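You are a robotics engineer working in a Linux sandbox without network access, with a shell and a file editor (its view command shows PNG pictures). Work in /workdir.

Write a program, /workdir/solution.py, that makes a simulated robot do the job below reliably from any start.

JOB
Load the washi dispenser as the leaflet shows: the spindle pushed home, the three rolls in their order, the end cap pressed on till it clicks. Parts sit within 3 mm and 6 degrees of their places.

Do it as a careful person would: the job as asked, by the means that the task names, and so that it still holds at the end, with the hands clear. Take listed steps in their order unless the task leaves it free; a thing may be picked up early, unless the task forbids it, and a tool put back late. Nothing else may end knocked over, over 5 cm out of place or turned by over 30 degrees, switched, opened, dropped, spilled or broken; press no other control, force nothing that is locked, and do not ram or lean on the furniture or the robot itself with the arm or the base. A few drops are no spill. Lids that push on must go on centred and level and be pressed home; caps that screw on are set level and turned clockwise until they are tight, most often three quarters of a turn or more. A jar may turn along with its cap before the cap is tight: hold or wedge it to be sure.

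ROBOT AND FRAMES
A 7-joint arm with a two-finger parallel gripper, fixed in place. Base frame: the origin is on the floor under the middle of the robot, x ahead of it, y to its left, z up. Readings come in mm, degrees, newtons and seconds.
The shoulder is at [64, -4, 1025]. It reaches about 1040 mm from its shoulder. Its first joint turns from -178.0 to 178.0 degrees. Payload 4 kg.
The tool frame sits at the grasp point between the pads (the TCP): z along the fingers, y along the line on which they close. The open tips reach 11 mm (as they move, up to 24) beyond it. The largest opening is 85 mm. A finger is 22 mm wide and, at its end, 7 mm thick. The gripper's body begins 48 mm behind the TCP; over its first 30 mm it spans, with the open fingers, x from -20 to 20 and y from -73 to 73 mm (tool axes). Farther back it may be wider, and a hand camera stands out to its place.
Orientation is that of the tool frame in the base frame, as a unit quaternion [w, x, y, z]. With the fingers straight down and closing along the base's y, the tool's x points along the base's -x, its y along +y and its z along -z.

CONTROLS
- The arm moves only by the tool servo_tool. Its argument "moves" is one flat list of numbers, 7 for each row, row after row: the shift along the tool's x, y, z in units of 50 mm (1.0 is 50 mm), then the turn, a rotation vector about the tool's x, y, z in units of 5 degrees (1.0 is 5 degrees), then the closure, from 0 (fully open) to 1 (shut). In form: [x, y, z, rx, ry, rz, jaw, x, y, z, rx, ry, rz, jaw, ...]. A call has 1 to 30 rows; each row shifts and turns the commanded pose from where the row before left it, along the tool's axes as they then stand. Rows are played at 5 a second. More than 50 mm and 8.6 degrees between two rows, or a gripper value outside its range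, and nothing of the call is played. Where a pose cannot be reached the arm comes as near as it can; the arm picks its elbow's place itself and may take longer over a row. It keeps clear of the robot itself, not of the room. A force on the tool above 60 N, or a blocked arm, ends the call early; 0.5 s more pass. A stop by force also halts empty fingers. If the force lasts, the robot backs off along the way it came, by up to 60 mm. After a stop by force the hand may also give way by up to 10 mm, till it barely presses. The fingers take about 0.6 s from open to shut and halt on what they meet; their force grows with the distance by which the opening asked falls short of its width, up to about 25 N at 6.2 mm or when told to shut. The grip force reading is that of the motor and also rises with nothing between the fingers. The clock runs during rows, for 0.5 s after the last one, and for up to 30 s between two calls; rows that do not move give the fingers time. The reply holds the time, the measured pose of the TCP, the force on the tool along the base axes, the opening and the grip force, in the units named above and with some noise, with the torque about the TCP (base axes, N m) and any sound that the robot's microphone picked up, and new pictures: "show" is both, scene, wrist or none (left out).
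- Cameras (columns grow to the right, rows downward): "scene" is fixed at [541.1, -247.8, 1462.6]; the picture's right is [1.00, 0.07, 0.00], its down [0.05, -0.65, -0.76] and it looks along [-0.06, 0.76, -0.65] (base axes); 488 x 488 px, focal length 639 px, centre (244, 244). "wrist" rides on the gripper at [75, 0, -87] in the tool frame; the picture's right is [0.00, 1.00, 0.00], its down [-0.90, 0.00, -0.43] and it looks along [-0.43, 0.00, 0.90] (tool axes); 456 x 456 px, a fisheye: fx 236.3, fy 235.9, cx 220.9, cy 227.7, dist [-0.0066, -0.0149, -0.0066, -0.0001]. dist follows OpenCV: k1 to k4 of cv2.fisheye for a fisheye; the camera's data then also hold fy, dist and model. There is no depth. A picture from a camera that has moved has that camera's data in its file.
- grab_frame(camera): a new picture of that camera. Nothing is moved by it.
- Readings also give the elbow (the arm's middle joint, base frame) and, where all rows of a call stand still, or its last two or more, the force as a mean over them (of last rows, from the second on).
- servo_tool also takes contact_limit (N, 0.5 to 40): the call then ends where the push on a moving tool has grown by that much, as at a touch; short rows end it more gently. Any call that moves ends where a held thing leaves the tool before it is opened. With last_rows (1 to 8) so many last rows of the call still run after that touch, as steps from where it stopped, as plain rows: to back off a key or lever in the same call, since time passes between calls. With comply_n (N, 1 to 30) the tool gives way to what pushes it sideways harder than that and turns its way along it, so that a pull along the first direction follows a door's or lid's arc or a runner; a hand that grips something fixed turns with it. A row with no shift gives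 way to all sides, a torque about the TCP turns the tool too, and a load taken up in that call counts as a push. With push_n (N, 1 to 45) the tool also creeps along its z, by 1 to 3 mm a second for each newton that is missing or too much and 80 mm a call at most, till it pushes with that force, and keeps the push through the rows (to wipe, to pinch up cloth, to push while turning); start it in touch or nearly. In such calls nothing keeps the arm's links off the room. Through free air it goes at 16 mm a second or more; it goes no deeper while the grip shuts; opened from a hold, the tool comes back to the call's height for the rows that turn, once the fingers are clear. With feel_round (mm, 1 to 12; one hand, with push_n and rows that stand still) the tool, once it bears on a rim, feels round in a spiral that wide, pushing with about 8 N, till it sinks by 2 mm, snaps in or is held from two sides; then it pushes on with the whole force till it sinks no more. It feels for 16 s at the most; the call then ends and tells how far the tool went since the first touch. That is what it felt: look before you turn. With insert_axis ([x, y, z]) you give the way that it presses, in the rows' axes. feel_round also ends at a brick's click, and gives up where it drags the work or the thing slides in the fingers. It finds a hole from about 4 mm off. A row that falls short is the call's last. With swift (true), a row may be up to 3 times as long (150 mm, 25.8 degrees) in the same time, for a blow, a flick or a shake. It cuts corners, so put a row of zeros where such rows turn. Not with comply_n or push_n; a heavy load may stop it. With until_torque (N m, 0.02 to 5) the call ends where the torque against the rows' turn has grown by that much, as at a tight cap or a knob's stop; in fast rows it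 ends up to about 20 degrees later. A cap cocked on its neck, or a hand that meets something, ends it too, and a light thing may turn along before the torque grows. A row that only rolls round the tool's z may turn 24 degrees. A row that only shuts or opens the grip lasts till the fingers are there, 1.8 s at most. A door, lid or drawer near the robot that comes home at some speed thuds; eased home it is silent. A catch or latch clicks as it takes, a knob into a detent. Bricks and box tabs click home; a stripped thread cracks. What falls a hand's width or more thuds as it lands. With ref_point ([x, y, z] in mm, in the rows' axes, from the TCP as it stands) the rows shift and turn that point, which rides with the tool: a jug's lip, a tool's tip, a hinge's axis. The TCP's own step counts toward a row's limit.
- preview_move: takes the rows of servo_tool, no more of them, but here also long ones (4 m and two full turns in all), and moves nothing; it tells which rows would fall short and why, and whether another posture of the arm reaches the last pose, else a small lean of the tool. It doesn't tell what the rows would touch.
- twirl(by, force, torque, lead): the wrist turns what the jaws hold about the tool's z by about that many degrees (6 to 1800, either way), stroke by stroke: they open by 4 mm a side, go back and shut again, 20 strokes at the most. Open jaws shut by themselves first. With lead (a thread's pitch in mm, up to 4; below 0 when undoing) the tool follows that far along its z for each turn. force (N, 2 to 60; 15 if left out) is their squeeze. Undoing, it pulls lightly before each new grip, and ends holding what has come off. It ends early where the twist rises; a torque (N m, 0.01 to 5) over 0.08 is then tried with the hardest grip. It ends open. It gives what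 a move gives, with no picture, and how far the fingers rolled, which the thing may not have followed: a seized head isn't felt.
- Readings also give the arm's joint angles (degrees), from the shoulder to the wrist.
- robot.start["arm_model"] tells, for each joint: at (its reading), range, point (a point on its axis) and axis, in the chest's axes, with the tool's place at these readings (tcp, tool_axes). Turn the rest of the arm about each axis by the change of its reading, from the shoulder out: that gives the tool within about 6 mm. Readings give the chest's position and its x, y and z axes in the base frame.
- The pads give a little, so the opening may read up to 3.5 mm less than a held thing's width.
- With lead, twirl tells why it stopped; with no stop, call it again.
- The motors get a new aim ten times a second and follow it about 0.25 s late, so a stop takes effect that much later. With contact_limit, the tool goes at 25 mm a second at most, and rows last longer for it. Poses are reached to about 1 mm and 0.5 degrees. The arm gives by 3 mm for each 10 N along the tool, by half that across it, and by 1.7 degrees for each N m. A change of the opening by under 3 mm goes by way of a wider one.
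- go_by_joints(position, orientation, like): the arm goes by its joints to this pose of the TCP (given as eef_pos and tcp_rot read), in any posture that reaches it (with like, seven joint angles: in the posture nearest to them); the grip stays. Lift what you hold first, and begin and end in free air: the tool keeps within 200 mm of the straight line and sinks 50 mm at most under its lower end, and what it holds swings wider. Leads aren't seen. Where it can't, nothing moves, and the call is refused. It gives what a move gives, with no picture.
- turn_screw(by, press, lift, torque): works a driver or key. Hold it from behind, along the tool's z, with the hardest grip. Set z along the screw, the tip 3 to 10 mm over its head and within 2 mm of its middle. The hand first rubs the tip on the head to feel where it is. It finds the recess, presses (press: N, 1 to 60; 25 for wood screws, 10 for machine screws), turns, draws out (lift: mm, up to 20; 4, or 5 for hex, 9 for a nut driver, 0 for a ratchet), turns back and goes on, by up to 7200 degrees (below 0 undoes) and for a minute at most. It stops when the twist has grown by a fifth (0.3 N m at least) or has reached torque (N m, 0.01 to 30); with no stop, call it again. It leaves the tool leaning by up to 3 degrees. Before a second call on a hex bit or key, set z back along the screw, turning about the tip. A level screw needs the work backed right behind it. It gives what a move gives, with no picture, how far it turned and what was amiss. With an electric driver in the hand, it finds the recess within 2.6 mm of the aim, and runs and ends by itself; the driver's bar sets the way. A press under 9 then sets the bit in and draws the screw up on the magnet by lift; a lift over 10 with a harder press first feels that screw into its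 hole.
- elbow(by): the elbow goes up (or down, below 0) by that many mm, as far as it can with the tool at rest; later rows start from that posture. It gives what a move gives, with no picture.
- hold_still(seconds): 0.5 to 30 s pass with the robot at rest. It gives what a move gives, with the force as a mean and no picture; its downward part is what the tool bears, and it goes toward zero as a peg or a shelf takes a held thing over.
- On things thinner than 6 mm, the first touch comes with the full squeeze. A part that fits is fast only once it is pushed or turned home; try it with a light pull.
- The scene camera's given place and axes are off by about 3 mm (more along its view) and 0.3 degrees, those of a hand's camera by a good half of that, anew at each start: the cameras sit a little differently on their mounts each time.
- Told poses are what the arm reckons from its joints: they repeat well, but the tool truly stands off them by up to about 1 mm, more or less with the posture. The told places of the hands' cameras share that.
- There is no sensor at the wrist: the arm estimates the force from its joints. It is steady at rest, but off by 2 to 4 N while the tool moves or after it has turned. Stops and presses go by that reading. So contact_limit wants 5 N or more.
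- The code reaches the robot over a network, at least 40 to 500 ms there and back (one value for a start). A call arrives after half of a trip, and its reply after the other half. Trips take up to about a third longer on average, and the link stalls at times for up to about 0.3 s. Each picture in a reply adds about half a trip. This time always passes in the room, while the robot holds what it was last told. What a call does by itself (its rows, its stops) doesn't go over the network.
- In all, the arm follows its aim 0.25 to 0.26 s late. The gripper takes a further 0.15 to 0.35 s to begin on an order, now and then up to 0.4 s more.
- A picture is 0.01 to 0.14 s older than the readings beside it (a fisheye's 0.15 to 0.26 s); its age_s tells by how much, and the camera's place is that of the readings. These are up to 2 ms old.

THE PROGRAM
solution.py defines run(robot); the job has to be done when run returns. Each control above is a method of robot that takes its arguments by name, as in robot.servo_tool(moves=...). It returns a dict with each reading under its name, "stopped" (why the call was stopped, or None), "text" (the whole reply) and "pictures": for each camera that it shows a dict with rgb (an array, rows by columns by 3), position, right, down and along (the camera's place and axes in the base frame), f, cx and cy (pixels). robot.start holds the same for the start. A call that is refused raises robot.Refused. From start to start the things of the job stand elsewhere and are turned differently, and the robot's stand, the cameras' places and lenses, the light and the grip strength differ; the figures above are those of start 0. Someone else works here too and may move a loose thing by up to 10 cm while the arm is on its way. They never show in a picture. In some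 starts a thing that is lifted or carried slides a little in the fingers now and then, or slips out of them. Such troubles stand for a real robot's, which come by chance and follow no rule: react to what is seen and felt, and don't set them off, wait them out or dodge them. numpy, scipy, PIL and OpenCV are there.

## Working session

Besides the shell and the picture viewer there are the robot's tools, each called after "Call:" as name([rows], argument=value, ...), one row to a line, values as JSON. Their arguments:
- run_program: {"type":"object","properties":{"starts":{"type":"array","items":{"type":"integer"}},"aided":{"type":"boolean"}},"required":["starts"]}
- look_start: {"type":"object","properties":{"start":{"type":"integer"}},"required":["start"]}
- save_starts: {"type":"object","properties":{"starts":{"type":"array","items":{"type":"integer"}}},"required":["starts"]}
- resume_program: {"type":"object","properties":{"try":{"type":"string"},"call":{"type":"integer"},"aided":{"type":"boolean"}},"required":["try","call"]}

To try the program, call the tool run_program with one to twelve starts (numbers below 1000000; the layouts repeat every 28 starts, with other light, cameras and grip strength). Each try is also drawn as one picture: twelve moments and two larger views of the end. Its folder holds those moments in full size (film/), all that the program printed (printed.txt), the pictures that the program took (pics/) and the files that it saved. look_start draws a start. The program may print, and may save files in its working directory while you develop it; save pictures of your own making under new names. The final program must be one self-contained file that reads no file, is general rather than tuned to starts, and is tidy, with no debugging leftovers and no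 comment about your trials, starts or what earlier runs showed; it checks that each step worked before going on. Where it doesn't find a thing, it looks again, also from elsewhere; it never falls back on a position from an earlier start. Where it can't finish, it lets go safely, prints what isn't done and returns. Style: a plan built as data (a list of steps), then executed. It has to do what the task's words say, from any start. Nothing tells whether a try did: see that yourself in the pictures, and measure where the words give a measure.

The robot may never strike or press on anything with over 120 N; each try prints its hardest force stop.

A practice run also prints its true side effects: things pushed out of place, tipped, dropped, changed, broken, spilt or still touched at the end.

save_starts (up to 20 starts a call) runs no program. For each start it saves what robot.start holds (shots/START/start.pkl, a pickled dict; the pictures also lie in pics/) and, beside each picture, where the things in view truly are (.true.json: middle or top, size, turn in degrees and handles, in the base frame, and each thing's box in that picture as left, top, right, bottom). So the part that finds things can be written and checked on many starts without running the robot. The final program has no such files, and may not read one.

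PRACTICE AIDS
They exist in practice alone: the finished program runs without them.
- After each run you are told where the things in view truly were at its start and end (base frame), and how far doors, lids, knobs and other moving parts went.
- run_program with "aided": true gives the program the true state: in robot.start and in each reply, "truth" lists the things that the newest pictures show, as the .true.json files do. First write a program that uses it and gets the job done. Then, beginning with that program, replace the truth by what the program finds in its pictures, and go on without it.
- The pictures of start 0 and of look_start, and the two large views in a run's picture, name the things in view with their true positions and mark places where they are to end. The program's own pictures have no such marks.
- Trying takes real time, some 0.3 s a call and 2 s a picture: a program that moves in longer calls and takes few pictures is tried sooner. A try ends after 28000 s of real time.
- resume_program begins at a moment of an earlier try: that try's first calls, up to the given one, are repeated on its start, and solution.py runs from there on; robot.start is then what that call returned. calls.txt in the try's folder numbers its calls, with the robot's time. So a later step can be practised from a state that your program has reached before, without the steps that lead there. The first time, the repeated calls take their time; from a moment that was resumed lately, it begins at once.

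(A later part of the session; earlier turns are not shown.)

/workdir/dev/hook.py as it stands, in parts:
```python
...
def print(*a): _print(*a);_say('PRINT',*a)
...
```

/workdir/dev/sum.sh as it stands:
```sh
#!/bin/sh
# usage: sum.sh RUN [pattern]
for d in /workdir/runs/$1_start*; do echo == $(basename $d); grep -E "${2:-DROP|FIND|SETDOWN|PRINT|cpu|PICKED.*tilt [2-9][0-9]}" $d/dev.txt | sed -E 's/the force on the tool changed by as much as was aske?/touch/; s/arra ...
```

View /workdir/v/all.png

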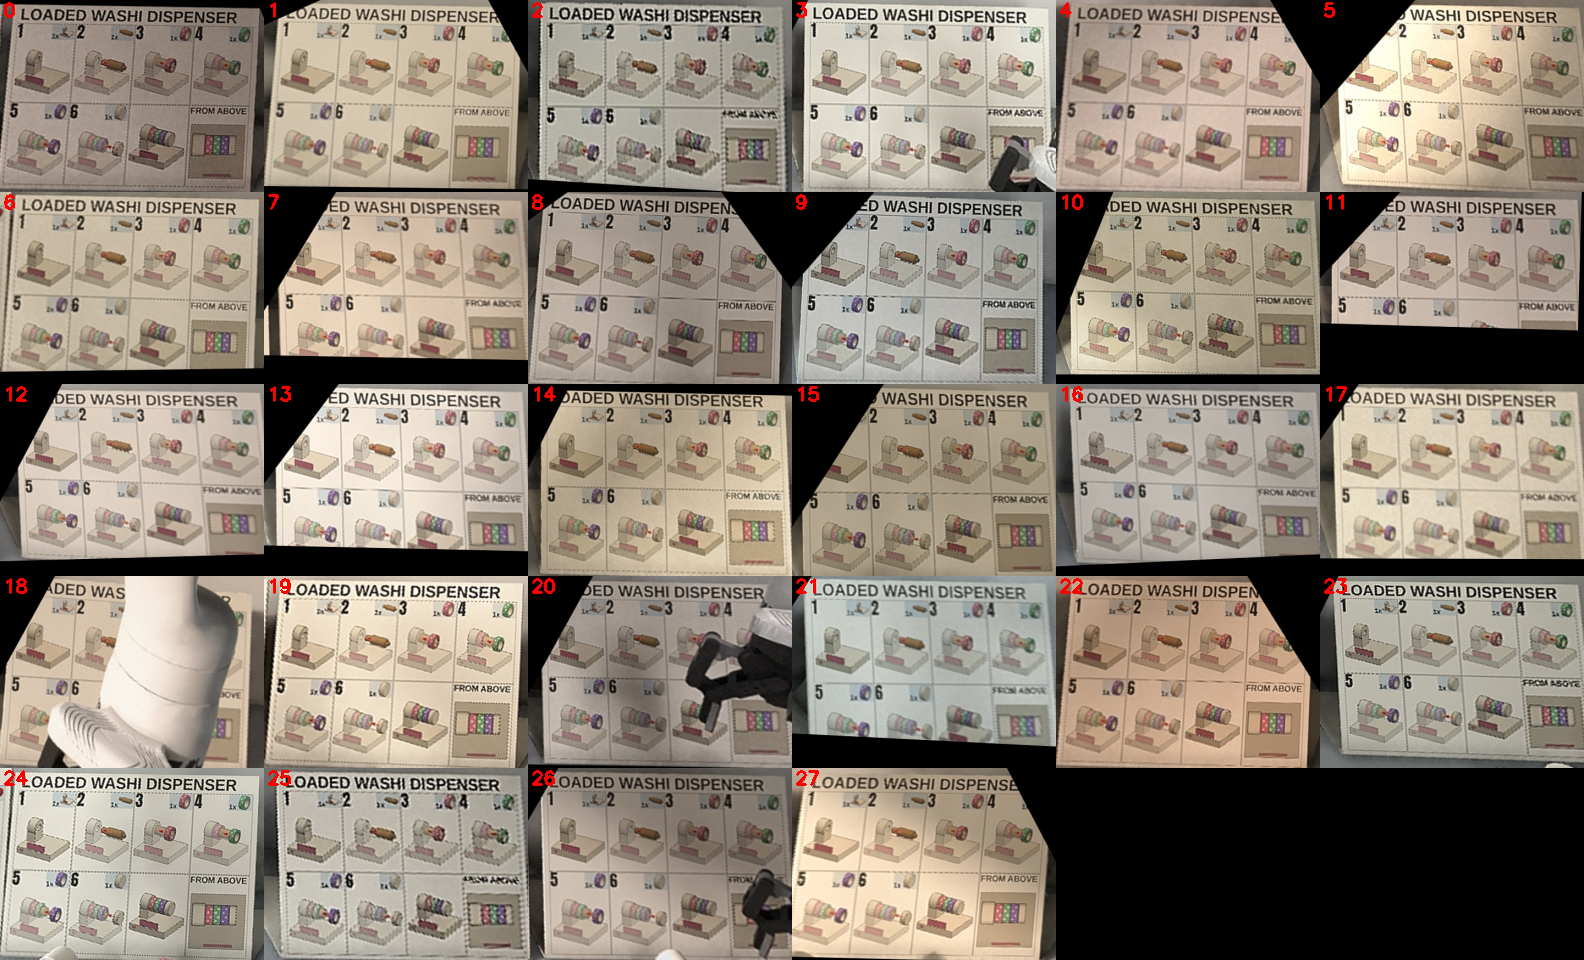

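Call:
run_program(starts=[1011,1014,1015,1018,1019,1020,1021,1022,1024,1025,1026,1029])

```text
start 1011: the program ran to its end; ended at 367 s after 214 calls; force stops 0; side effects: none; picture: runs/024_start1011/film.png
truly, at the start (base frame, mm): washi dispenser middle [427.0, 545.0, 780.0], turned 141.0 degrees; wooden spindle middle [741.0, 174.0, 760.0], turned 59.0 degrees; pink washi roll middle [597.0, 408.0, 767.0], turned -148.0 degrees; green washi roll middle [597.0, 230.0, 767.0], turned 66.0 degrees; purple washi roll middle [546.0, 252.0, 767.0], turned 66.0 degrees; end cap middle [624.0, 360.0, 767.0], turned 31.0 degrees; roll rest middle [572.0, 242.0, 745.0], turned -24.0 degrees; roll rest middle [611.0, 384.0, 745.0], turned -58.0 degrees; leaflet middle [638.0, 557.0, 883.0], turned -44.0 degrees; purple bead middle [292.0, 566.0, 757.0], turned -45.0 degrees
truly, at the end (base frame, mm): washi dispenser middle [427.0, 545.0, 780.0], turned 141.0 degrees; wooden spindle middle [424.0, 531.0, 797.0], turned -3.0 degrees; pink washi roll middle [432.0, 525.0, 797.0], turned -125.0 degrees; green washi roll middle [420.0, 534.0, 796.0], turned 43.0 degrees; purple washi roll middle [408.0, 544.0, 795.0], turned 1.0 degrees; end cap middle [395.0, 555.0, 796.0], turned -110.0 degrees; purple bead middle [292.0, 566.0, 757.0], turned -45.0 degrees; knurled end knob middle [332.0, 606.0, 758.0], turned -135.0 degrees; gold spacer middle [259.0, 599.0, 754.0], turned -45.0 degrees; green bead middle [299.0, 639.0, 757.0], turned -45.0 degrees; bead board middle [279.0, 619.0, 748.0], turned -45.0 degrees; heart bead middle [227.0, 631.0, 760.0], turned -45.0 degrees; leaflet middle [638.0, 557.0, 883.0], turned -44.0 degrees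; marble pen holder middle [184.0, 735.0, 762.0], turned -45.0 degrees; roll rest middle [610.0, 384.0, 745.0], turned -59.0 degrees; leaflet middle [328.0, 879.0, 883.0], turned -45.0 degrees
The dispenser is loaded.

start 1014: the program ran to its end; ended at 333 s after 174 calls; force stops 0; side effects: none; picture: runs/024_start1014/film.png
truly, at the start (base frame, mm): washi dispenser middle [483.0, 323.0, 780.0], turned -66.0 degrees; wooden spindle middle [820.0, 111.0, 760.0], turned 40.0 degrees; pink washi roll middle [595.0, 243.0, 767.0], turned -138.0 degrees; green washi roll middle [675.0, 80.0, 767.0], turned 47.0 degrees; purple washi roll middle [635.0, 117.0, 767.0], turned 47.0 degrees; end cap middle [630.0, 201.0, 767.0], turned 42.0 degrees; purple bead middle [363.0, 425.0, 757.0], turned -45.0 degrees; gold spacer middle [330.0, 458.0, 754.0], turned -45.0 degrees; heart bead middle [298.0, 490.0, 760.0], turned -45.0 degrees; knurled end knob middle [402.0, 465.0, 758.0], turned -135.0 degrees; bead board middle [350.0, 477.0, 748.0], turned -45.0 degrees; green bead middle [370.0, 497.0, 757.0], turned -45.0 degrees; gold spacer middle [337.0, 530.0, 754.0], turned -45.0 degrees; marble pen holder middle [254.0, 594.0, 762.0], turned -45.0 degrees; leaflet middle [687.0, 398.0, 883.0], turned -48.0 degrees
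truly, at the end (base frame, mm): washi dispenser middle [483.0, 323.0, 780.0], turned -66.0 degrees; pink washi roll middle [487.0, 343.0, 797.0], turned -163.0 degrees; green washi roll middle [493.0, 329.0, 796.0], turned 35.0 degrees; purple washi roll middle [499.0, 316.0, 796.0], turned 116.0 degrees; end cap middle [505.0, 299.0, 796.0], turned 161.0 degrees; roll rest middle [611.0, 221.0, 745.0], turned -48.0 degrees; purple bead middle [363.0, 425.0, 757.0], turned -45.0 degrees; knurled end knob middle [402.0, 465.0, 758.0], turned -135.0 degrees; leaflet middle [687.0, 398.0, 883.0], turned -48.0 degrees; gold spacer middle [330.0, 458.0, 754.0], turned -45.0 degrees; bead board middle [350.0, 477.0, 748.0], turned -45.0 degrees; green bead middle [370.0, 497.0, 757.0], turned -45.0 degrees; roll rest middle [655.0, 98.0, 745.0], turned -42.0 degrees; heart bead middle [298.0, 490.0, 760.0], turned -45.0 degrees; gold spacer middle [337.0, 530.0, 754.0], turned -45.0 degrees; marble pen holder middle [254.0, 594.0, 762.0], turned -45.0 degrees
The dispenser is loaded.

start 1015: the program ran to its end; ended at 420 s after 181 calls; force stops 0; side effects: none; picture: runs/024_start1015/film.png
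truly, at the start (base frame, mm): washi dispenser middle [438.0, 378.0, 780.0], turned 104.0 degrees; wooden spindle middle [694.0, 67.0, 760.0], turned 35.0 degrees; pink washi roll middle [536.0, 280.0, 767.0], turned -135.0 degrees; green washi roll middle [544.0, 139.0, 767.0], turned 62.0 degrees; purple washi roll middle [496.0, 165.0, 767.0], turned 62.0 degrees; end cap middle [573.0, 239.0, 767.0], turned 44.0 degrees; purple bead middle [257.0, 460.0, 757.0], turned -45.0 degrees; leaflet middle [604.0, 462.0, 883.0], turned -45.0 degrees; roll rest middle [554.0, 259.0, 745.0], turned -45.0 degrees; roll rest middle [520.0, 153.0, 745.0], turned -28.0 degrees; knurled end knob middle [296.0, 500.0, 758.0], turned -135.0 degrees; gold spacer middle [224.0, 493.0, 754.0], turned -45.0 degrees; green bead middle [264.0, 532.0, 757.0], turned -45.0 degrees; bead board middle [244.0, 513.0, 748.0], turned -45.0 degrees; heart bead middle [192.0, 525.0, 760.0], turned -45.0 degrees
truly, at the end (base frame, mm): washi dispenser middle [392.0, 437.0, 780.0], turned 99.0 degrees; wooden spindle middle [381.0, 429.0, 797.0], turned -162.0 degrees; pink washi roll middle [383.0, 419.0, 796.0], turned -162.0 degrees; green washi roll middle [380.0, 434.0, 796.0], turned 0.0 degrees; purple washi roll middle [378.0, 449.0, 796.0], turned 1.0 degrees; end cap middle [375.0, 466.0, 796.0], turned -146.0 degrees; purple bead middle [257.0, 460.0, 757.0], turned -45.0 degrees; knurled end knob middle [296.0, 500.0, 758.0], turned -135.0 degrees; gold spacer middle [224.0, 493.0, 754.0], turned -45.0 degrees; green bead middle [264.0, 532.0, 757.0], turned -45.0 degrees; bead board middle [244.0, 513.0, 748.0], turned -45.0 degrees; heart bead middle [192.0, 525.0, 760.0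], turned -45.0 degrees; gold spacer middle [231.0, 565.0, 754.0], turned -45.0 degrees; leaflet middle [604.0, 462.0, 883.0], turned -45.0 degrees; roll rest middle [555.0, 260.0, 745.0], turned -45.0 degrees; marble pen holder middle [148.0, 629.0, 762.0], turned -45.0 degrees
The dispenser is loaded.

start 1018: the program ran to its end; ended at 315 s after 182 calls; force stops 0; side effects: none; picture: runs/024_start1018/film.png
truly, at the start (base frame, mm): washi dispenser middle [505.0, 293.0, 780.0], turned 81.0 degrees; wooden spindle middle [675.0, 40.0, 760.0], turned 57.0 degrees; pink washi roll middle [638.0, 235.0, 767.0], turned -128.0 degrees; green washi roll middle [615.0, 168.0, 767.0], turned 46.0 degrees; purple washi roll middle [576.0, 206.0, 767.0], turned 46.0 degrees; end cap middle [680.0, 199.0, 767.0], turned 51.0 degrees; purple bead middle [292.0, 496.0, 757.0], turned -45.0 degrees; knurled end knob middle [332.0, 535.0, 758.0], turned -135.0 degrees; gold spacer middle [260.0, 528.0, 754.0], turned -45.0 degrees; bead board middle [279.0, 548.0, 748.0], turned -45.0 degrees; green bead middle [299.0, 568.0, 757.0], turned -45.0 degrees; heart bead middle [227.0, 561.0, 760.0], turned -45.0 degrees; gold spacer middle [267.0, 600.0, 754.0], turned -45.0 degrees; leaflet middle [645.0, 454.0, 883.0], turned -47.0 degrees; marble pen holder middle [184.0, 665.0, 762.0], turned -45.0 degrees; roll rest middle [596.0, 188.0, 745.0], turned -44.0 degrees
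truly, at the end (base frame, mm): washi dispenser middle [504.0, 289.0, 780.0], turned 84.0 degrees; wooden spindle middle [491.0, 284.0, 797.0], turned -15.0 degrees; pink washi roll middle [490.0, 274.0, 797.0], turned -15.0 degrees; green washi roll middle [492.0, 289.0, 796.0], turned -18.0 degrees; purple washi roll middle [493.0, 304.0, 796.0], turned -38.0 degrees; end cap middle [495.0, 321.0, 796.0], turned -174.0 degrees; roll rest middle [595.0, 186.0, 745.0], turned -44.0 degrees; roll rest middle [660.0, 218.0, 745.0], turned -39.0 degrees; leaflet middle [645.0, 454.0, 883.0], turned -47.0 degrees; purple bead middle [292.0, 496.0, 757.0], turned -45.0 degrees; knurled end knob middle [332.0, 535.0, 758.0], turned -135.0 degrees; gold spacer middle [260.0, 528.0, 754.0], turned -45.0 degrees; bead board middle [279.0, 548.0, 748.0], turned -45.0 degrees; green bead middle [299.0, 568.0, 757.0], turned -45.0 degrees; spindle rest middle [680.0, 38.0, 745.0], turned -33.0 degrees; heart bead middle [227.0, 561.0, 760.0], turned -45.0 degrees
The dispenser is loaded.

start 1019: the program ran to its end; ended at 340 s after 187 calls; force stops 0; side effects: none; picture: runs/024_start1019/film.png
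truly, at the start (base frame, mm): washi dispenser middle [478.0, 278.0, 780.0], turned 15.0 degrees; wooden spindle middle [745.0, -37.0, 760.0], turned 37.0 degrees; pink washi roll middle [669.0, 182.0, 767.0], turned -132.0 degrees; green washi roll middle [655.0, 91.0, 767.0], turned 43.0 degrees; purple washi roll middle [618.0, 131.0, 767.0], turned 43.0 degrees; end cap middle [709.0, 144.0, 767.0], turned 48.0 degrees; roll rest middle [637.0, 112.0, 745.0], turned -47.0 degrees; leaflet middle [673.0, 363.0, 883.0], turned -45.0 degrees; roll rest middle [689.0, 163.0, 745.0], turned -42.0 degrees
truly, at the end (base frame, mm): washi dispenser middle [503.0, 214.0, 780.0], turned 39.0 degrees; wooden spindle middle [491.0, 220.0, 797.0], turned 135.0 degrees; pink washi roll middle [482.0, 213.0, 797.0], turned -65.0 degrees; green washi roll middle [494.0, 223.0, 796.0], turned 136.0 degrees; purple washi roll middle [506.0, 232.0, 795.0], turned 137.0 degrees; end cap middle [520.0, 243.0, 796.0], turned 152.0 degrees; roll rest middle [638.0, 113.0, 745.0], turned -47.0 degrees; roll rest middle [690.0, 164.0, 745.0], turned -42.0 degrees; leaflet middle [673.0, 363.0, 883.0], turned -45.0 degrees; spindle rest middle [749.0, -41.0, 745.0], turned -53.0 degrees; purple bead middle [327.0, 390.0, 757.0], turned -45.0 degrees; knurled end knob middle [367.0, 429.0, 758.0], turned -135.0 degrees; gold spacer middle [295.0, 422.0, 754.0], turned -45.0 degrees; bead board middle [315.0, 442.0, 748.0], turned -45.0 degrees; green bead middle [334.0, 462.0, 757.0], turned -45.0 degrees; heart bead middle [262.0, 455.0, 760.0], turned -45.0 degrees
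The dispenser is loaded.

start 1020: the program ran to its end; ended at 343 s after 181 calls; force stops 0; side effects: none; picture: runs/024_start1020/film.png
truly, at the start (base frame, mm): washi dispenser middle [400.0, 428.0, 780.0], turned 129.0 degrees; wooden spindle middle [716.0, 84.0, 760.0], turned 38.0 degrees; pink washi roll middle [590.0, 299.0, 767.0], turned -110.0 degrees; green washi roll middle [530.0, 185.0, 767.0], turned 31.0 degrees; purple washi roll middle [502.0, 232.0, 767.0], turned 31.0 degrees; end cap middle [641.0, 278.0, 767.0], turned 69.0 degrees; roll rest middle [517.0, 209.0, 745.0], turned -59.0 degrees; roll rest middle [615.0, 288.0, 745.0], turned -20.0 degrees; spindle rest middle [720.0, 79.0, 745.0], turned -52.0 degrees
truly, at the end (base frame, mm): washi dispenser middle [400.0, 427.0, 780.0], turned 129.0 degrees; wooden spindle middle [394.0, 414.0, 797.0], turned -125.0 degrees; pink washi roll middle [401.0, 406.0, 796.0], turned -126.0 degrees; green washi roll middle [391.0, 418.0, 796.0], turned 25.0 degrees; purple washi roll middle [382.0, 429.0, 796.0], turned 13.0 degrees; end cap middle [371.0, 443.0, 796.0], turned -123.0 degrees; purple bead middle [292.0, 496.0, 757.0], turned -45.0 degrees; knurled end knob middle [332.0, 535.0, 758.0], turned -135.0 degrees; roll rest middle [516.0, 209.0, 745.0], turned -59.0 degrees; gold spacer middle [259.0, 528.0, 754.0], turned -45.0 degrees; bead board middle [279.0, 548.0, 748.0], turned -45.0 degrees; green bead middle [299.0, 568.0, 757.0], turned -45.0 degrees; heart bead middle [227.0, 561.0, 760.0], turned -45.0 degrees; leaflet middle [648.0, 464.0, 883.0], turned -50.0 degrees; roll rest middle [615.0, 288.0, 745.0], turned -20.0 degrees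; gold spacer middle [266.0, 600.0, 754.0], turned -45.0 degrees
The dispenser is loaded.

start 1021: the program ran to its end; ended at 325 s after 176 calls; force stops 0; side effects: none; picture: runs/024_start1021/film.png
truly, at the start (base frame, mm): washi dispenser middle [398.0, 432.0, 780.0], turned -97.0 degrees; wooden spindle middle [685.0, 122.0, 760.0], turned 22.0 degrees; pink washi roll middle [580.0, 307.0, 767.0], turned -113.0 degrees; green washi roll middle [547.0, 167.0, 767.0], turned 36.0 degrees; purple washi roll middle [514.0, 212.0, 767.0], turned 36.0 degrees; end cap middle [630.0, 284.0, 767.0], turned 67.0 degrees; thick catalogue middle [697.0, -380.0, 896.0], turned -135.0 degrees; thick catalogue middle [661.0, -416.0, 896.0], turned -135.0 degrees; spindle rest middle [688.0, 117.0, 745.0], turned -68.0 degrees; roll rest middle [531.0, 190.0, 745.0], turned -54.0 degrees
truly, at the end (base frame, mm): washi dispenser middle [398.0, 432.0, 780.0], turned -97.0 degrees; wooden spindle middle [411.0, 437.0, 797.0], turned 98.0 degrees; pink washi roll middle [412.0, 447.0, 796.0], turned 96.0 degrees; green washi roll middle [410.0, 432.0, 796.0], turned 4.0 degrees; purple washi roll middle [408.0, 417.0, 796.0], turned 9.0 degrees; end cap middle [406.0, 399.0, 796.0], turned 87.0 degrees; knurled end knob middle [296.0, 571.0, 758.0], turned -135.0 degrees; purple bead middle [257.0, 531.0, 757.0], turned -45.0 degrees; green bead middle [264.0, 603.0, 757.0], turned -45.0 degrees; gold spacer middle [224.0, 564.0, 754.0], turned -45.0 degrees; bead board middle [244.0, 583.0, 748.0], turned -45.0 degrees; heart bead middle [192.0, 596.0, 760.0], turned -45.0 degrees; gold spacer middle [231.0, 636.0, 754.0], turned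 -45.0 degrees; leaflet middle [600.0, 489.0, 883.0], turned -45.0 degrees; marble pen holder middle [148.0, 700.0, 762.0], turned -45.0 degrees; leaflet middle [292.0, 844.0, 883.0], turned -45.0 degrees
The dispenser is loaded.

start 1022: the program ran to its end; ended at 374 s after 194 calls; force stops 0; side effects: none; picture: runs/024_start1022/film.png
truly, at the start (base frame, mm): washi dispenser middle [512.0, 471.0, 780.0], turned 150.0 degrees; wooden spindle middle [728.0, 153.0, 760.0], turned 83.0 degrees; pink washi roll middle [636.0, 445.0, 767.0], turned -128.0 degrees; green washi roll middle [677.0, 279.0, 767.0], turned 47.0 degrees; purple washi roll middle [637.0, 316.0, 767.0], turned 47.0 degrees; end cap middle [679.0, 410.0, 767.0], turned 52.0 degrees; roll rest middle [658.0, 298.0, 745.0], turned -43.0 degrees; spindle rest middle [734.0, 153.0, 745.0], turned -7.0 degrees; roll rest middle [657.0, 427.0, 745.0], turned -38.0 degrees
truly, at the end (base frame, mm): washi dispenser middle [512.0, 471.0, 780.0], turned 150.0 degrees; pink washi roll middle [521.0, 451.0, 797.0], turned -114.0 degrees; green washi roll middle [508.0, 459.0, 796.0], turned 27.0 degrees; purple washi roll middle [494.0, 466.0, 796.0], turned 17.0 degrees; end cap middle [479.0, 475.0, 796.0], turned 55.0 degrees; purple bead middle [327.0, 602.0, 757.0], turned -45.0 degrees; knurled end knob middle [367.0, 641.0, 758.0], turned -135.0 degrees; roll rest middle [657.0, 427.0, 745.0], turned -37.0 degrees; gold spacer middle [295.0, 634.0, 754.0], turned -45.0 degrees; leaflet middle [677.0, 591.0, 883.0], turned -45.0 degrees; bead board middle [315.0, 654.0, 748.0], turned -45.0 degrees; green bead middle [334.0, 674.0, 757.0], turned -45.0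 degrees; roll rest middle [657.0, 297.0, 745.0], turned -42.0 degrees; heart bead middle [262.0, 667.0, 760.0], turned -45.0 degrees; gold spacer middle [302.0, 706.0, 754.0], turned -45.0 degrees; marble pen holder middle [219.0, 771.0, 762.0], turned -45.0 degrees
pink roll: it is 3.0 mm off its place
The dispenser is loaded.

start 1024: the program ran to its end; ended at 379 s after 228 calls; force stops 0; side effects: none; picture: runs/024_start1024/film.png
truly, at the start (base frame, mm): washi dispenser middle [399.0, 429.0, 780.0], turned 1.0 degrees; wooden spindle middle [617.0, 97.0, 760.0], turned 75.0 degrees; pink washi roll middle [577.0, 314.0, 767.0], turned -122.0 degrees; green washi roll middle [560.0, 212.0, 767.0], turned 34.0 degrees; purple washi roll middle [529.0, 258.0, 767.0], turned 34.0 degrees; end cap middle [623.0, 284.0, 767.0], turned 58.0 degrees; roll rest middle [546.0, 236.0, 745.0], turned -56.0 degrees; spindle rest middle [623.0, 96.0, 745.0], turned -15.0 degrees; roll rest middle [600.0, 299.0, 745.0], turned -32.0 degrees; leaflet middle [619.0, 483.0, 883.0], turned -50.0 degrees
truly, at the end (base frame, mm): washi dispenser middle [396.0, 430.0, 780.0], turned 4.0 degrees; pink washi roll middle [378.0, 441.0, 797.0], turned -97.0 degrees; green washi roll middle [393.0, 442.0, 796.0], turned 114.0 degrees; purple washi roll middle [408.0, 442.0, 796.0], turned 118.0 degrees; end cap middle [426.0, 443.0, 796.0], turned -95.0 degrees; leaflet middle [619.0, 483.0, 883.0], turned -50.0 degrees; roll rest middle [599.0, 298.0, 745.0], turned -32.0 degrees; roll rest middle [544.0, 235.0, 745.0], turned -56.0 degrees; purple bead middle [257.0, 531.0, 757.0], turned -45.0 degrees; knurled end knob middle [296.0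, 571.0, 758.0], turned -135.0 degrees; green bead middle [264.0, 603.0, 757.0], turned -45.0 degrees; gold spacer middle [224.0, 564.0, 754.0], turned -45.0 degrees; bead board middle [244.0, 583.0, 748.0], turned -45.0 degrees; spindle rest middle [622.0, 96.0, 745.0], turned -15.0 degrees; heart bead middle [192.0, 596.0, 760.0], turned -45.0 degrees; gold spacer middle [231.0, 636.0, 754.0], turned -45.0 degrees
end cap: it sits badly in the fingers
The dispenser is loaded.

start 1025: the program ran to its end; ended at 370 s after 201 calls; force stops 0; side effects: none; picture: runs/024_start1025/film.png
truly, at the start (base frame, mm): washi dispenser middle [509.0, 368.0, 780.0], turned 6.0 degrees; wooden spindle middle [833.0, 207.0, 760.0], turned 11.0 degrees; pink washi roll middle [600.0, 288.0, 767.0], turned -110.0 degrees; green washi roll middle [589.0, 134.0, 767.0], turned 10.0 degrees; purple washi roll middle [579.0, 188.0, 767.0], turned 10.0 degrees; end cap middle [651.0, 268.0, 767.0], turned 70.0 degrees; heart bead middle [227.0, 561.0, 760.0], turned -45.0 degrees; gold spacer middle [259.0, 528.0, 754.0], turned -45.0 degrees; purple bead middle [292.0, 496.0, 757.0], turned -45.0 degrees; bead board middle [279.0, 548.0, 748.0], turned -45.0 degrees; green bead middle [299.0, 568.0, 757.0], turned -45.0 degrees; gold spacer middle [266.0, 600.0, 754.0], turned -45.0 degrees; marble pen holder middle [184.0, 665.0, 762.0], turned -45.0 degrees; knurled end knob middle [332.0, 535.0, 758.0], turned -135.0 degrees; pen barrel middle [59.0, 768.0, 761.0], turned 135.0 degrees; leaflet middle [328.0, 809.0, 883.0], turned -45.0 degrees
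truly, at the end (base frame, mm): washi dispenser middle [452.0, 420.0, 780.0], turned 7.0 degrees; pink washi roll middle [433.0, 430.0, 796.0], turned -95.0 degrees; green washi roll middle [448.0, 432.0, 796.0], turned 127.0 degrees; purple washi roll middle [464.0, 433.0, 796.0], turned 127.0 degrees; end cap middle [481.0, 435.0, 796.0], turned -93.0 degrees; leaflet middle [675.0, 451.0, 883.0], turned -46.0 degrees; roll rest middle [626.0, 278.0, 745.0], turned -20.0 degrees; roll rest middle [583.0, 161.0, 745.0], turned -80.0 degrees; knurled end knob middle [332.0, 535.0, 758.0], turned -135.0 degrees; purple bead middle [292.0, 496.0, 757.0], turned -45.0 degrees; green bead middle [299.0, 568.0, 757.0], turned -45.0 degrees; gold spacer middle [259.0, 528.0, 754.0], turned -45.0 degrees; bead board middle [279.0, 548.0, 748.0], turned -45.0 degrees; gold spacer middle [266.0, 600.0, 754.0], turned -45.0 degrees; heart bead middle [227.0, 561.0, 760.0], turned -45.0 degrees; spindle rest middle [834.0, 202.0, 745.0], turned -79.0 degrees
The dispenser is loaded.

start 1026: the program ran to its end; ended at 314 s after 171 calls; force stops 0; side effects: none; picture: runs/024_start1026/film.png
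truly, at the start (base frame, mm): washi dispenser middle [426.0, 422.0, 780.0], turned -66.0 degrees; wooden spindle middle [696.0, 132.0, 760.0], turned 25.0 degrees; pink washi roll middle [639.0, 310.0, 767.0], turned -130.0 degrees; green washi roll middle [608.0, 217.0, 767.0], turned 31.0 degrees; purple washi roll middle [579.0, 264.0, 767.0], turned 31.0 degrees; end cap middle [680.0, 272.0, 767.0], turned 49.0 degrees; heart bead middle [262.0, 596.0, 760.0], turned -45.0 degrees; gold spacer middle [295.0, 564.0, 754.0], turned -45.0 degrees; purple bead middle [327.0, 531.0, 757.0], turned -45.0 degrees; bead board middle [315.0, 583.0, 748.0], turned -45.0 degrees; green bead middle [334.0, 603.0, 757.0], turned -45.0 degrees; knurled end knob middle [367.0, 571.0, 758.0], turned -135.0 degrees; gold spacer middle [302.0, 636.0, 754.0], turned -45.0 degrees; marble pen holder middle [219.0, 700.0, 762.0], turned -45.0 degrees
truly, at the end (base frame, mm): washi dispenser middle [426.0, 422.0, 780.0], turned -66.0 degrees; pink washi roll middle [431.0, 443.0, 797.0], turned -174.0 degrees; green washi roll middle [437.0, 429.0, 796.0], turned 55.0 degrees; purple washi roll middle [443.0, 415.0, 796.0], turned 47.0 degrees; end cap middle [450.0, 399.0, 796.0], turned 66.0 degrees; purple bead middle [327.0, 531.0, 757.0], turned -45.0 degrees; knurled end knob middle [367.0, 571.0, 758.0], turned -135.0 degrees; roll rest middle [594.0, 240.0, 745.0], turned -59.0 degrees; gold spacer middle [295.0, 564.0, 754.0], turned -45.0 degrees; bead board middle [315.0, 583.0, 748.0], turned -45.0 degrees; green bead middle [334.0, 603.0, 757.0], turned -45.0 degrees; leaflet middle [668.0, 502.0, 883.0], turned -41.0 degrees; heart bead middle [262.0, 596.0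, 760.0], turned -45.0 degrees; roll rest middle [659.0, 290.0, 745.0], turned -40.0 degrees; gold spacer middle [302.0, 636.0, 754.0], turned -45.0 degrees; spindle rest middle [699.0, 127.0, 745.0], turned -65.0 degrees
The dispenser is loaded.

start 1029: the program ran to its end; ended at 499 s after 231 calls; force stops 0; side effects: none; picture: runs/024_start1029/film.png
truly, at the start (base frame, mm): washi dispenser middle [481.0, 311.0, 780.0], turned 125.0 degrees; wooden spindle middle [668.0, 84.0, 760.0], turned 34.0 degrees; pink washi roll middle [635.0, 231.0, 767.0], turned -149.0 degrees; green washi roll middle [599.0, 142.0, 767.0], turned 66.0 degrees; purple washi roll middle [549.0, 164.0, 767.0], turned 66.0 degrees; end cap middle [662.0, 183.0, 767.0], turned 30.0 degrees; purple bead middle [257.0, 460.0, 757.0], turned -45.0 degrees; gold spacer middle [224.0, 493.0, 754.0], turned -45.0 degrees; heart bead middle [192.0, 525.0, 760.0], turned -45.0 degrees; knurled end knob middle [296.0, 500.0, 758.0], turned -135.0 degrees; green bead middle [264.0, 533.0, 757.0], turned -45.0 degrees; bead board middle [244.0, 513.0, 748.0], turned -45.0 degrees; gold spacer middle [231.0, 565.0, 754.0], turned -45.0 degrees; marble pen holder middle [148.0, 629.0, 762.0], turned -45.0 degrees; leaflet middle [292.0, 773.0, 883.0], turned -45.0 degrees
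truly, at the end (base frame, mm): washi dispenser middle [481.0, 310.0, 780.0], turned 125.0 degrees; pink washi roll middle [481.0, 289.0, 797.0], turned 23.0 degrees; green washi roll middle [472.0, 302.0, 796.0], turned 28.0 degrees; purple washi roll middle [463.0, 314.0, 796.0], turned 26.0 degrees; end cap middle [452.0, 328.0, 796.0], turned 21.0 degrees; purple bead middle [257.0, 460.0, 757.0], turned -45.0 degrees; knurled end knob middle [296.0, 500.0, 758.0], turned -135.0 degrees; leaflet middle [613.0, 439.0, 883.0], turned -42.0 degrees; gold spacer middle [224.0, 493.0, 754.0], turned -45.0 degrees; green bead middle [264.0, 533.0, 757.0], turned -45.0 degrees; bead board middle [244.0, 513.0, 748.0], turned -45.0 degrees; roll rest middle [575.0, 155.0, 745.0], turned -24.0 degrees; heart bead middle [192.0, 525.0, 760.0], turned -45.0 degrees; roll rest middle [648.0, 207.0, 745.0], turned -60.0 degrees; gold spacer middle [231.0, 565.0, 754.0], turned -45.0 degrees; spindle rest middle [672.0, 80.0, 745.0], turned -56.0 degrees
pink roll: it is 12.6 mm off its place
The dispenser is loaded.
```

```bash
cd /workdir; dev/sum.sh 024 "FIND|SETDOWN|PRINT|moved [1-9][0-9]"
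```

```text
== 024_start1011
367.2 PRINT The dispenser is loaded.
== 024_start1014
 45.0 #6 measure spindle 1 [806.4 124.6 763. ] yaw -48.7 moved 10.6 sup 0.75 rate 0.63 col 1.00
332.6 PRINT The dispenser is loaded.
== 024_start1015
419.5 PRINT The dispenser is loaded.
== 024_start1018
314.7 PRINT The dispenser is loaded.
== 024_start1019
 36.1 #4 measure dispenser 1 [439.3 274.7 798.6] yaw 24.4 moved 13.3 sup 0.10 rate 0.00 col 0.48
339.6 PRINT The dispenser is loaded.
== 024_start1020
342.6 PRINT The dispenser is loaded.
== 024_start1021
325.0 PRINT The dispenser is loaded.
== 024_start1022
163.5 PRINT pink roll: it is 3.0 mm off its place
374.1 PRINT The dispenser is loaded.
== 024_start1024
309.3 PRINT end cap: it sits badly in the fingers
325.7 SETDOWN [435. 287.5 810.3] tilt 2 q [ 35. 38. -4. 101. 4. 39. 1.]
327.9 #46 measure end cap 1 [442.6 293.2 759.6] yaw -138.9 moved 10.7 sup 0.81 rate 0.70 col 1.00
379.0 PRINT The dispenser is loaded.
== 024_start1025
370.4 PRINT The dispenser is loaded.
== 024_start1026
314.1 PRINT The dispenser is loaded.
== 024_start1029
229.8 PRINT pink roll: it is 12.6 mm off its place
498.4 PRINT The dispenser is loaded.
```

```bash
cd /workdir; f(){ sed -E 's/the force on the tool changed by as much as was aske?/touch/; s/ +/ /g; s/dispenser_stays dispenser/stays/' | cut -c1-135; }; echo 1029; awk '$1>150 && $1<290' runs/024_start1029/dev.txt | f | tail -32; echo 1024; awk '$1>285 && $1<345' runs/024_start1024/dev.txt | f
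```

```text
1029
169.0 slid to 41.5: [41.7 -0.2 0.6]
170.4 #19 stays 1 [488. 278.8 797.5] yaw 125.1 moved 3.7 sup 0.84 rate 0.55 col 0.84
177.6 #20 inhand pink roll [-5.9 0.1 8.4] pitch -2.5 sup 0.89 w 36.7
177.6 #20 measure dispenser 1 [485.1 282.7 797.6] yaw 125.3 moved 1.3 sup 0.93 rate 0.62 col 0.78
182.6 #21 inhand pink roll [-5.8 -0.1 8.6] pitch -2.4 sup 0.89 w 36.7
182.6 #21 measure dispenser 2 [485.3 282.8 797.8] yaw 125.3 moved 0.3 sup 0.91 rate 0.62 col 0.80
188.3 #22 inhand pink roll [-5.8 0.2 8.9] pitch -2.5 sup 0.89 w 36.7
188.3 #22 stays 1 [485.5 282. 797.2] yaw 125.1 moved 1.0 sup 0.89 rate 0.52 col 0.73
195.4 #23 inhand pink roll [-5.7 0.1 8.3] pitch -2.3 sup 0.86 w 36.7
195.4 #23 stays 1 [486. 282. 797.7] yaw 125.3 moved 1.1 sup 0.96 rate 0.00 col 0.63
203.8 slid to 50.5: [50.4 -0.7 0.6]
205.2 #24 stays 1 [485.8 282. 797.5] yaw 125.2 moved 0.1 sup 0.94 rate 0.73 col 0.93
208.1 slid to 41.5: [40.7 -0.6 0.3]
209.5 #25 stays 1 [485.7 281.9 797.5] yaw 125.3 moved 0.1 sup 0.90 rate 0.61 col 0.81
214.7 stop: stopped in row 11: touch [-0.8 -0.2 2.6]
217.1 stop: stopped in row 7: touch [ 1.7 -0.4 2.4]
218.9 stop: stopped in row 4: touch [-0.8 0.5 2.3]
218.9 slid to 8.2: [21.3 -0.5 0.1]
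225.7 #26 measure dispenser 1 [485.1 282.9 797.4] yaw 125.2 moved 1.1 sup 0.91 rate 0.62 col 0.78
229.8 #27 measure dispenser 2 [485.3 283. 797.7] yaw 125.3 moved 0.4 sup 0.91 rate 0.61 col 0.80
229.8 INSPECT pink roll [20.8 0. -1.1] true None q [ 9. 33. -30. 102. 20. 50. 77.]
229.8 PRINT pink roll: it is 12.6 mm off its place
234.7 #28 measure dispenser 1 [485.2 282.8 797.4] yaw 125.3 moved 0.4 sup 0.93 rate 0.61 col 0.77
238.7 #29 measure dispenser 2 [485.4 282.8 797.6] yaw 125.3 moved 0.3 sup 0.95 rate 0.61 col 0.79
238.7 INSPECT pink roll [20.8 0.1 -1.1] true None q [ 9. 33. -30. 102. 20. 50. 77.]
256.7 slid to 8.2: [ 9.7 -0.2 0.9]
263.9 #30 measure dispenser 1 [485.3 282.9 797.3] yaw 125.3 moved 0.4 sup 0.89 rate 0.63 col 0.78
268.2 #31 measure dispenser 2 [485.5 282.9 797.4] yaw 125.4 moved 0.2 sup 0.92 rate 0.62 col 0.80
268.2 INSPECT pink roll [ 8.9 0.1 -0.7] true None q [ 8. 33. -31. 102. 20. 50. 77.]
274.6 #32 measure green roll 1 [598.3 142.4 766. ] yaw 156.0 moved 1.3 sup 0.77 rate 0.68 col 0.86
278.8 #33 measure green roll 1 [598.4 142.7 767. ] yaw 156.3 moved 1.0 sup 0.82 rate 0.74 col 0.94
289.4 PICKED green roll sense +1 tilt 1 pred [ 1. 53. 141.] w 37.7 q [ -4. 52. -35. 80. 31. 58. 119.]
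1024
287.3 #42 measure end cap 1 [622.4 282.5 767. ] yaw -31.8 moved 1.0 sup 0.88 rate 0.78 col 1.00
290.0 #43 measure end cap 1 [622.7 282.8 767.4] yaw -31.8 moved 0.6 sup 0.89 rate 0.83 col 1.00
299.3 PICKED end cap sense -1 tilt 2 pred [ 1. 67. 123.] w 37.6 q [ 14. 61. -31. 57. 27. 70. 108.]
303.6 #44 inhand end cap [ 5.6 -0.3 9.5] pitch 0.3 sup 0.81 w 37.3
303.6 #44 stays 1 [370. 439.8 798.4] yaw 3.5 moved 0.2 sup 0.86 rate 0.73 col 0.91
309.3 #45 inhand end cap [18.3 -0.2 11.2] pitch -1.8 sup 0.77 w 37.3
309.3 #45 stays 1 [370.1 440.1 798.6] yaw 3.3 moved 0.7 sup 0.77 rate 0.69 col 0.91
309.3 PRINT end cap: it sits badly in the fingers
323.0 stop: stopped in row 12: touch [2.2 1.7 2. ]
325.7 SETDOWN [435. 287.5 810.3] tilt 2 q [ 35. 38. -4. 101. 4. 39. 1.]
327.9 #46 measure end cap 1 [442.6 293.2 759.6] yaw -138.9 moved 10.7 sup 0.81 rate 0.70 col 1.00
330.3 #47 measure end cap 1 [442.7 292.9 759.7] yaw -138.3 moved 0.4 sup 0.78 rate 0.68 col 1.00
339.3 PICKED end cap sense -1 tilt 1 pred [ 0. 40. 4.] w 37.6 q [ 35. 39. -4. 100. 4. 40. 1.]
```

```bash
cd /workdir; cat src/*.py > /tmp/s.py; awk 'length>120{print FILENAME": "FNR}' /tmp/s.py; python -m pyflakes /tmp/s.py 2>&1 | head; python - <<'E'
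import ast,re,collections
src=open('/tmp/s.py').read();t=ast.parse(src)
names=collections.Counter(re.findall(r'[A-Za-z_]\w*',src))
for n in ast.walk(t):
    if isinstance(n,(ast.FunctionDef,ast.ClassDef)) and names[n.name]<2: print('unused def',n.name)
    if isinstance(n,ast.Name) and isinstance(n.ctx,ast.Store) and names[n.id]<2: print('unused name',n.id)
    if isinstance(n,ast.Attribute) and isinstance(n.ctx,ast.Store) and names[n.attr]<2: print('unused attr',n.attr)
    if isinstance(n,ast.FunctionDef):
        st={x.id for x in ast.walk(n) if isinstance(x,ast.Name) and isinstance(x.ctx,ast.Store)}|{a.arg for a in n.args.args}
        ld={x.id for x in ast.walk(n) if isinstance(x,ast.Name) and isinstance(x.ctx,ast.Load)}
        if st-ld-{'_','self'}: print(n.name,st-ld-{'_','self'})
E
awk '$1>255 && $1<330' runs/024_start1018/dev.txt | grep -E "stays|measure disp|PRESS|slid" | sed -E 's/ +/ /g' | cut -c1-100; grep -E "measure dispenser 2" runs/024_start1018/dev.txt | cut -c1-70
```

```text
python3.13: No module named pyflakes
unused def run
256.7 #38 measure dispenser 2 [489.4 269.3 798.1] yaw 81.8 moved 0.5 sup 0.82 rate 0.62 col 0.82
282.8 #41 dispenser_stays dispenser 1 [488.8 268.4 797.9] yaw 81.7 moved 1.1 sup 0.87 rate 0.52 col 
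288.3 #42 dispenser_stays dispenser 1 [489.3 268.1 798.1] yaw 81.7 moved 1.2 sup 0.92 rate 0.00 col 
294.0 slid to 58.5: [58.6 0.3 -0.1]
295.0 #43 dispenser_stays dispenser 1 [489.2 268.2 798.1] yaw 81.6 moved 0.4 sup 0.94 rate 0.00 col 
297.3 slid to 55.0: [58.2 0.1 0.4]
303.9 PRESS calls 8 went [-5. 0.4 0.1] True
304.6 slid to 52.0: [53.2 0.6 0.5]
309.9 #44 measure dispenser 1 [488.5 265.7 797.8] yaw 83.8 moved 2.7 sup 0.84 rate 0.61 col 0.80
312.8 #45 measure dispenser 2 [488.6 265.6 797.8] yaw 83.7 moved 0.1 sup 0.85 rate 0.63 col 0.81
 33.5 #5 measure dispenser 2 [489.5 269.6 798.2] yaw 81.5 moved 0.2 su
 89.2 #13 measure dispenser 2 [489.3 269.1 798. ] yaw 81.8 moved 0.3 s
150.8 #22 measure dispenser 2 [489.3 269.2 797.7] yaw 81.7 moved 0.2 s
206.5 #30 measure dispenser 2 [489.2 269.3 798. ] yaw 81.8 moved 0.2 s
256.7 #38 measure dispenser 2 [489.4 269.3 798.1] yaw 81.8 moved 0.5 s
312.8 #45 measure dispenser 2 [488.6 265.6 797.8] yaw 83.7 moved 0.1 s
```

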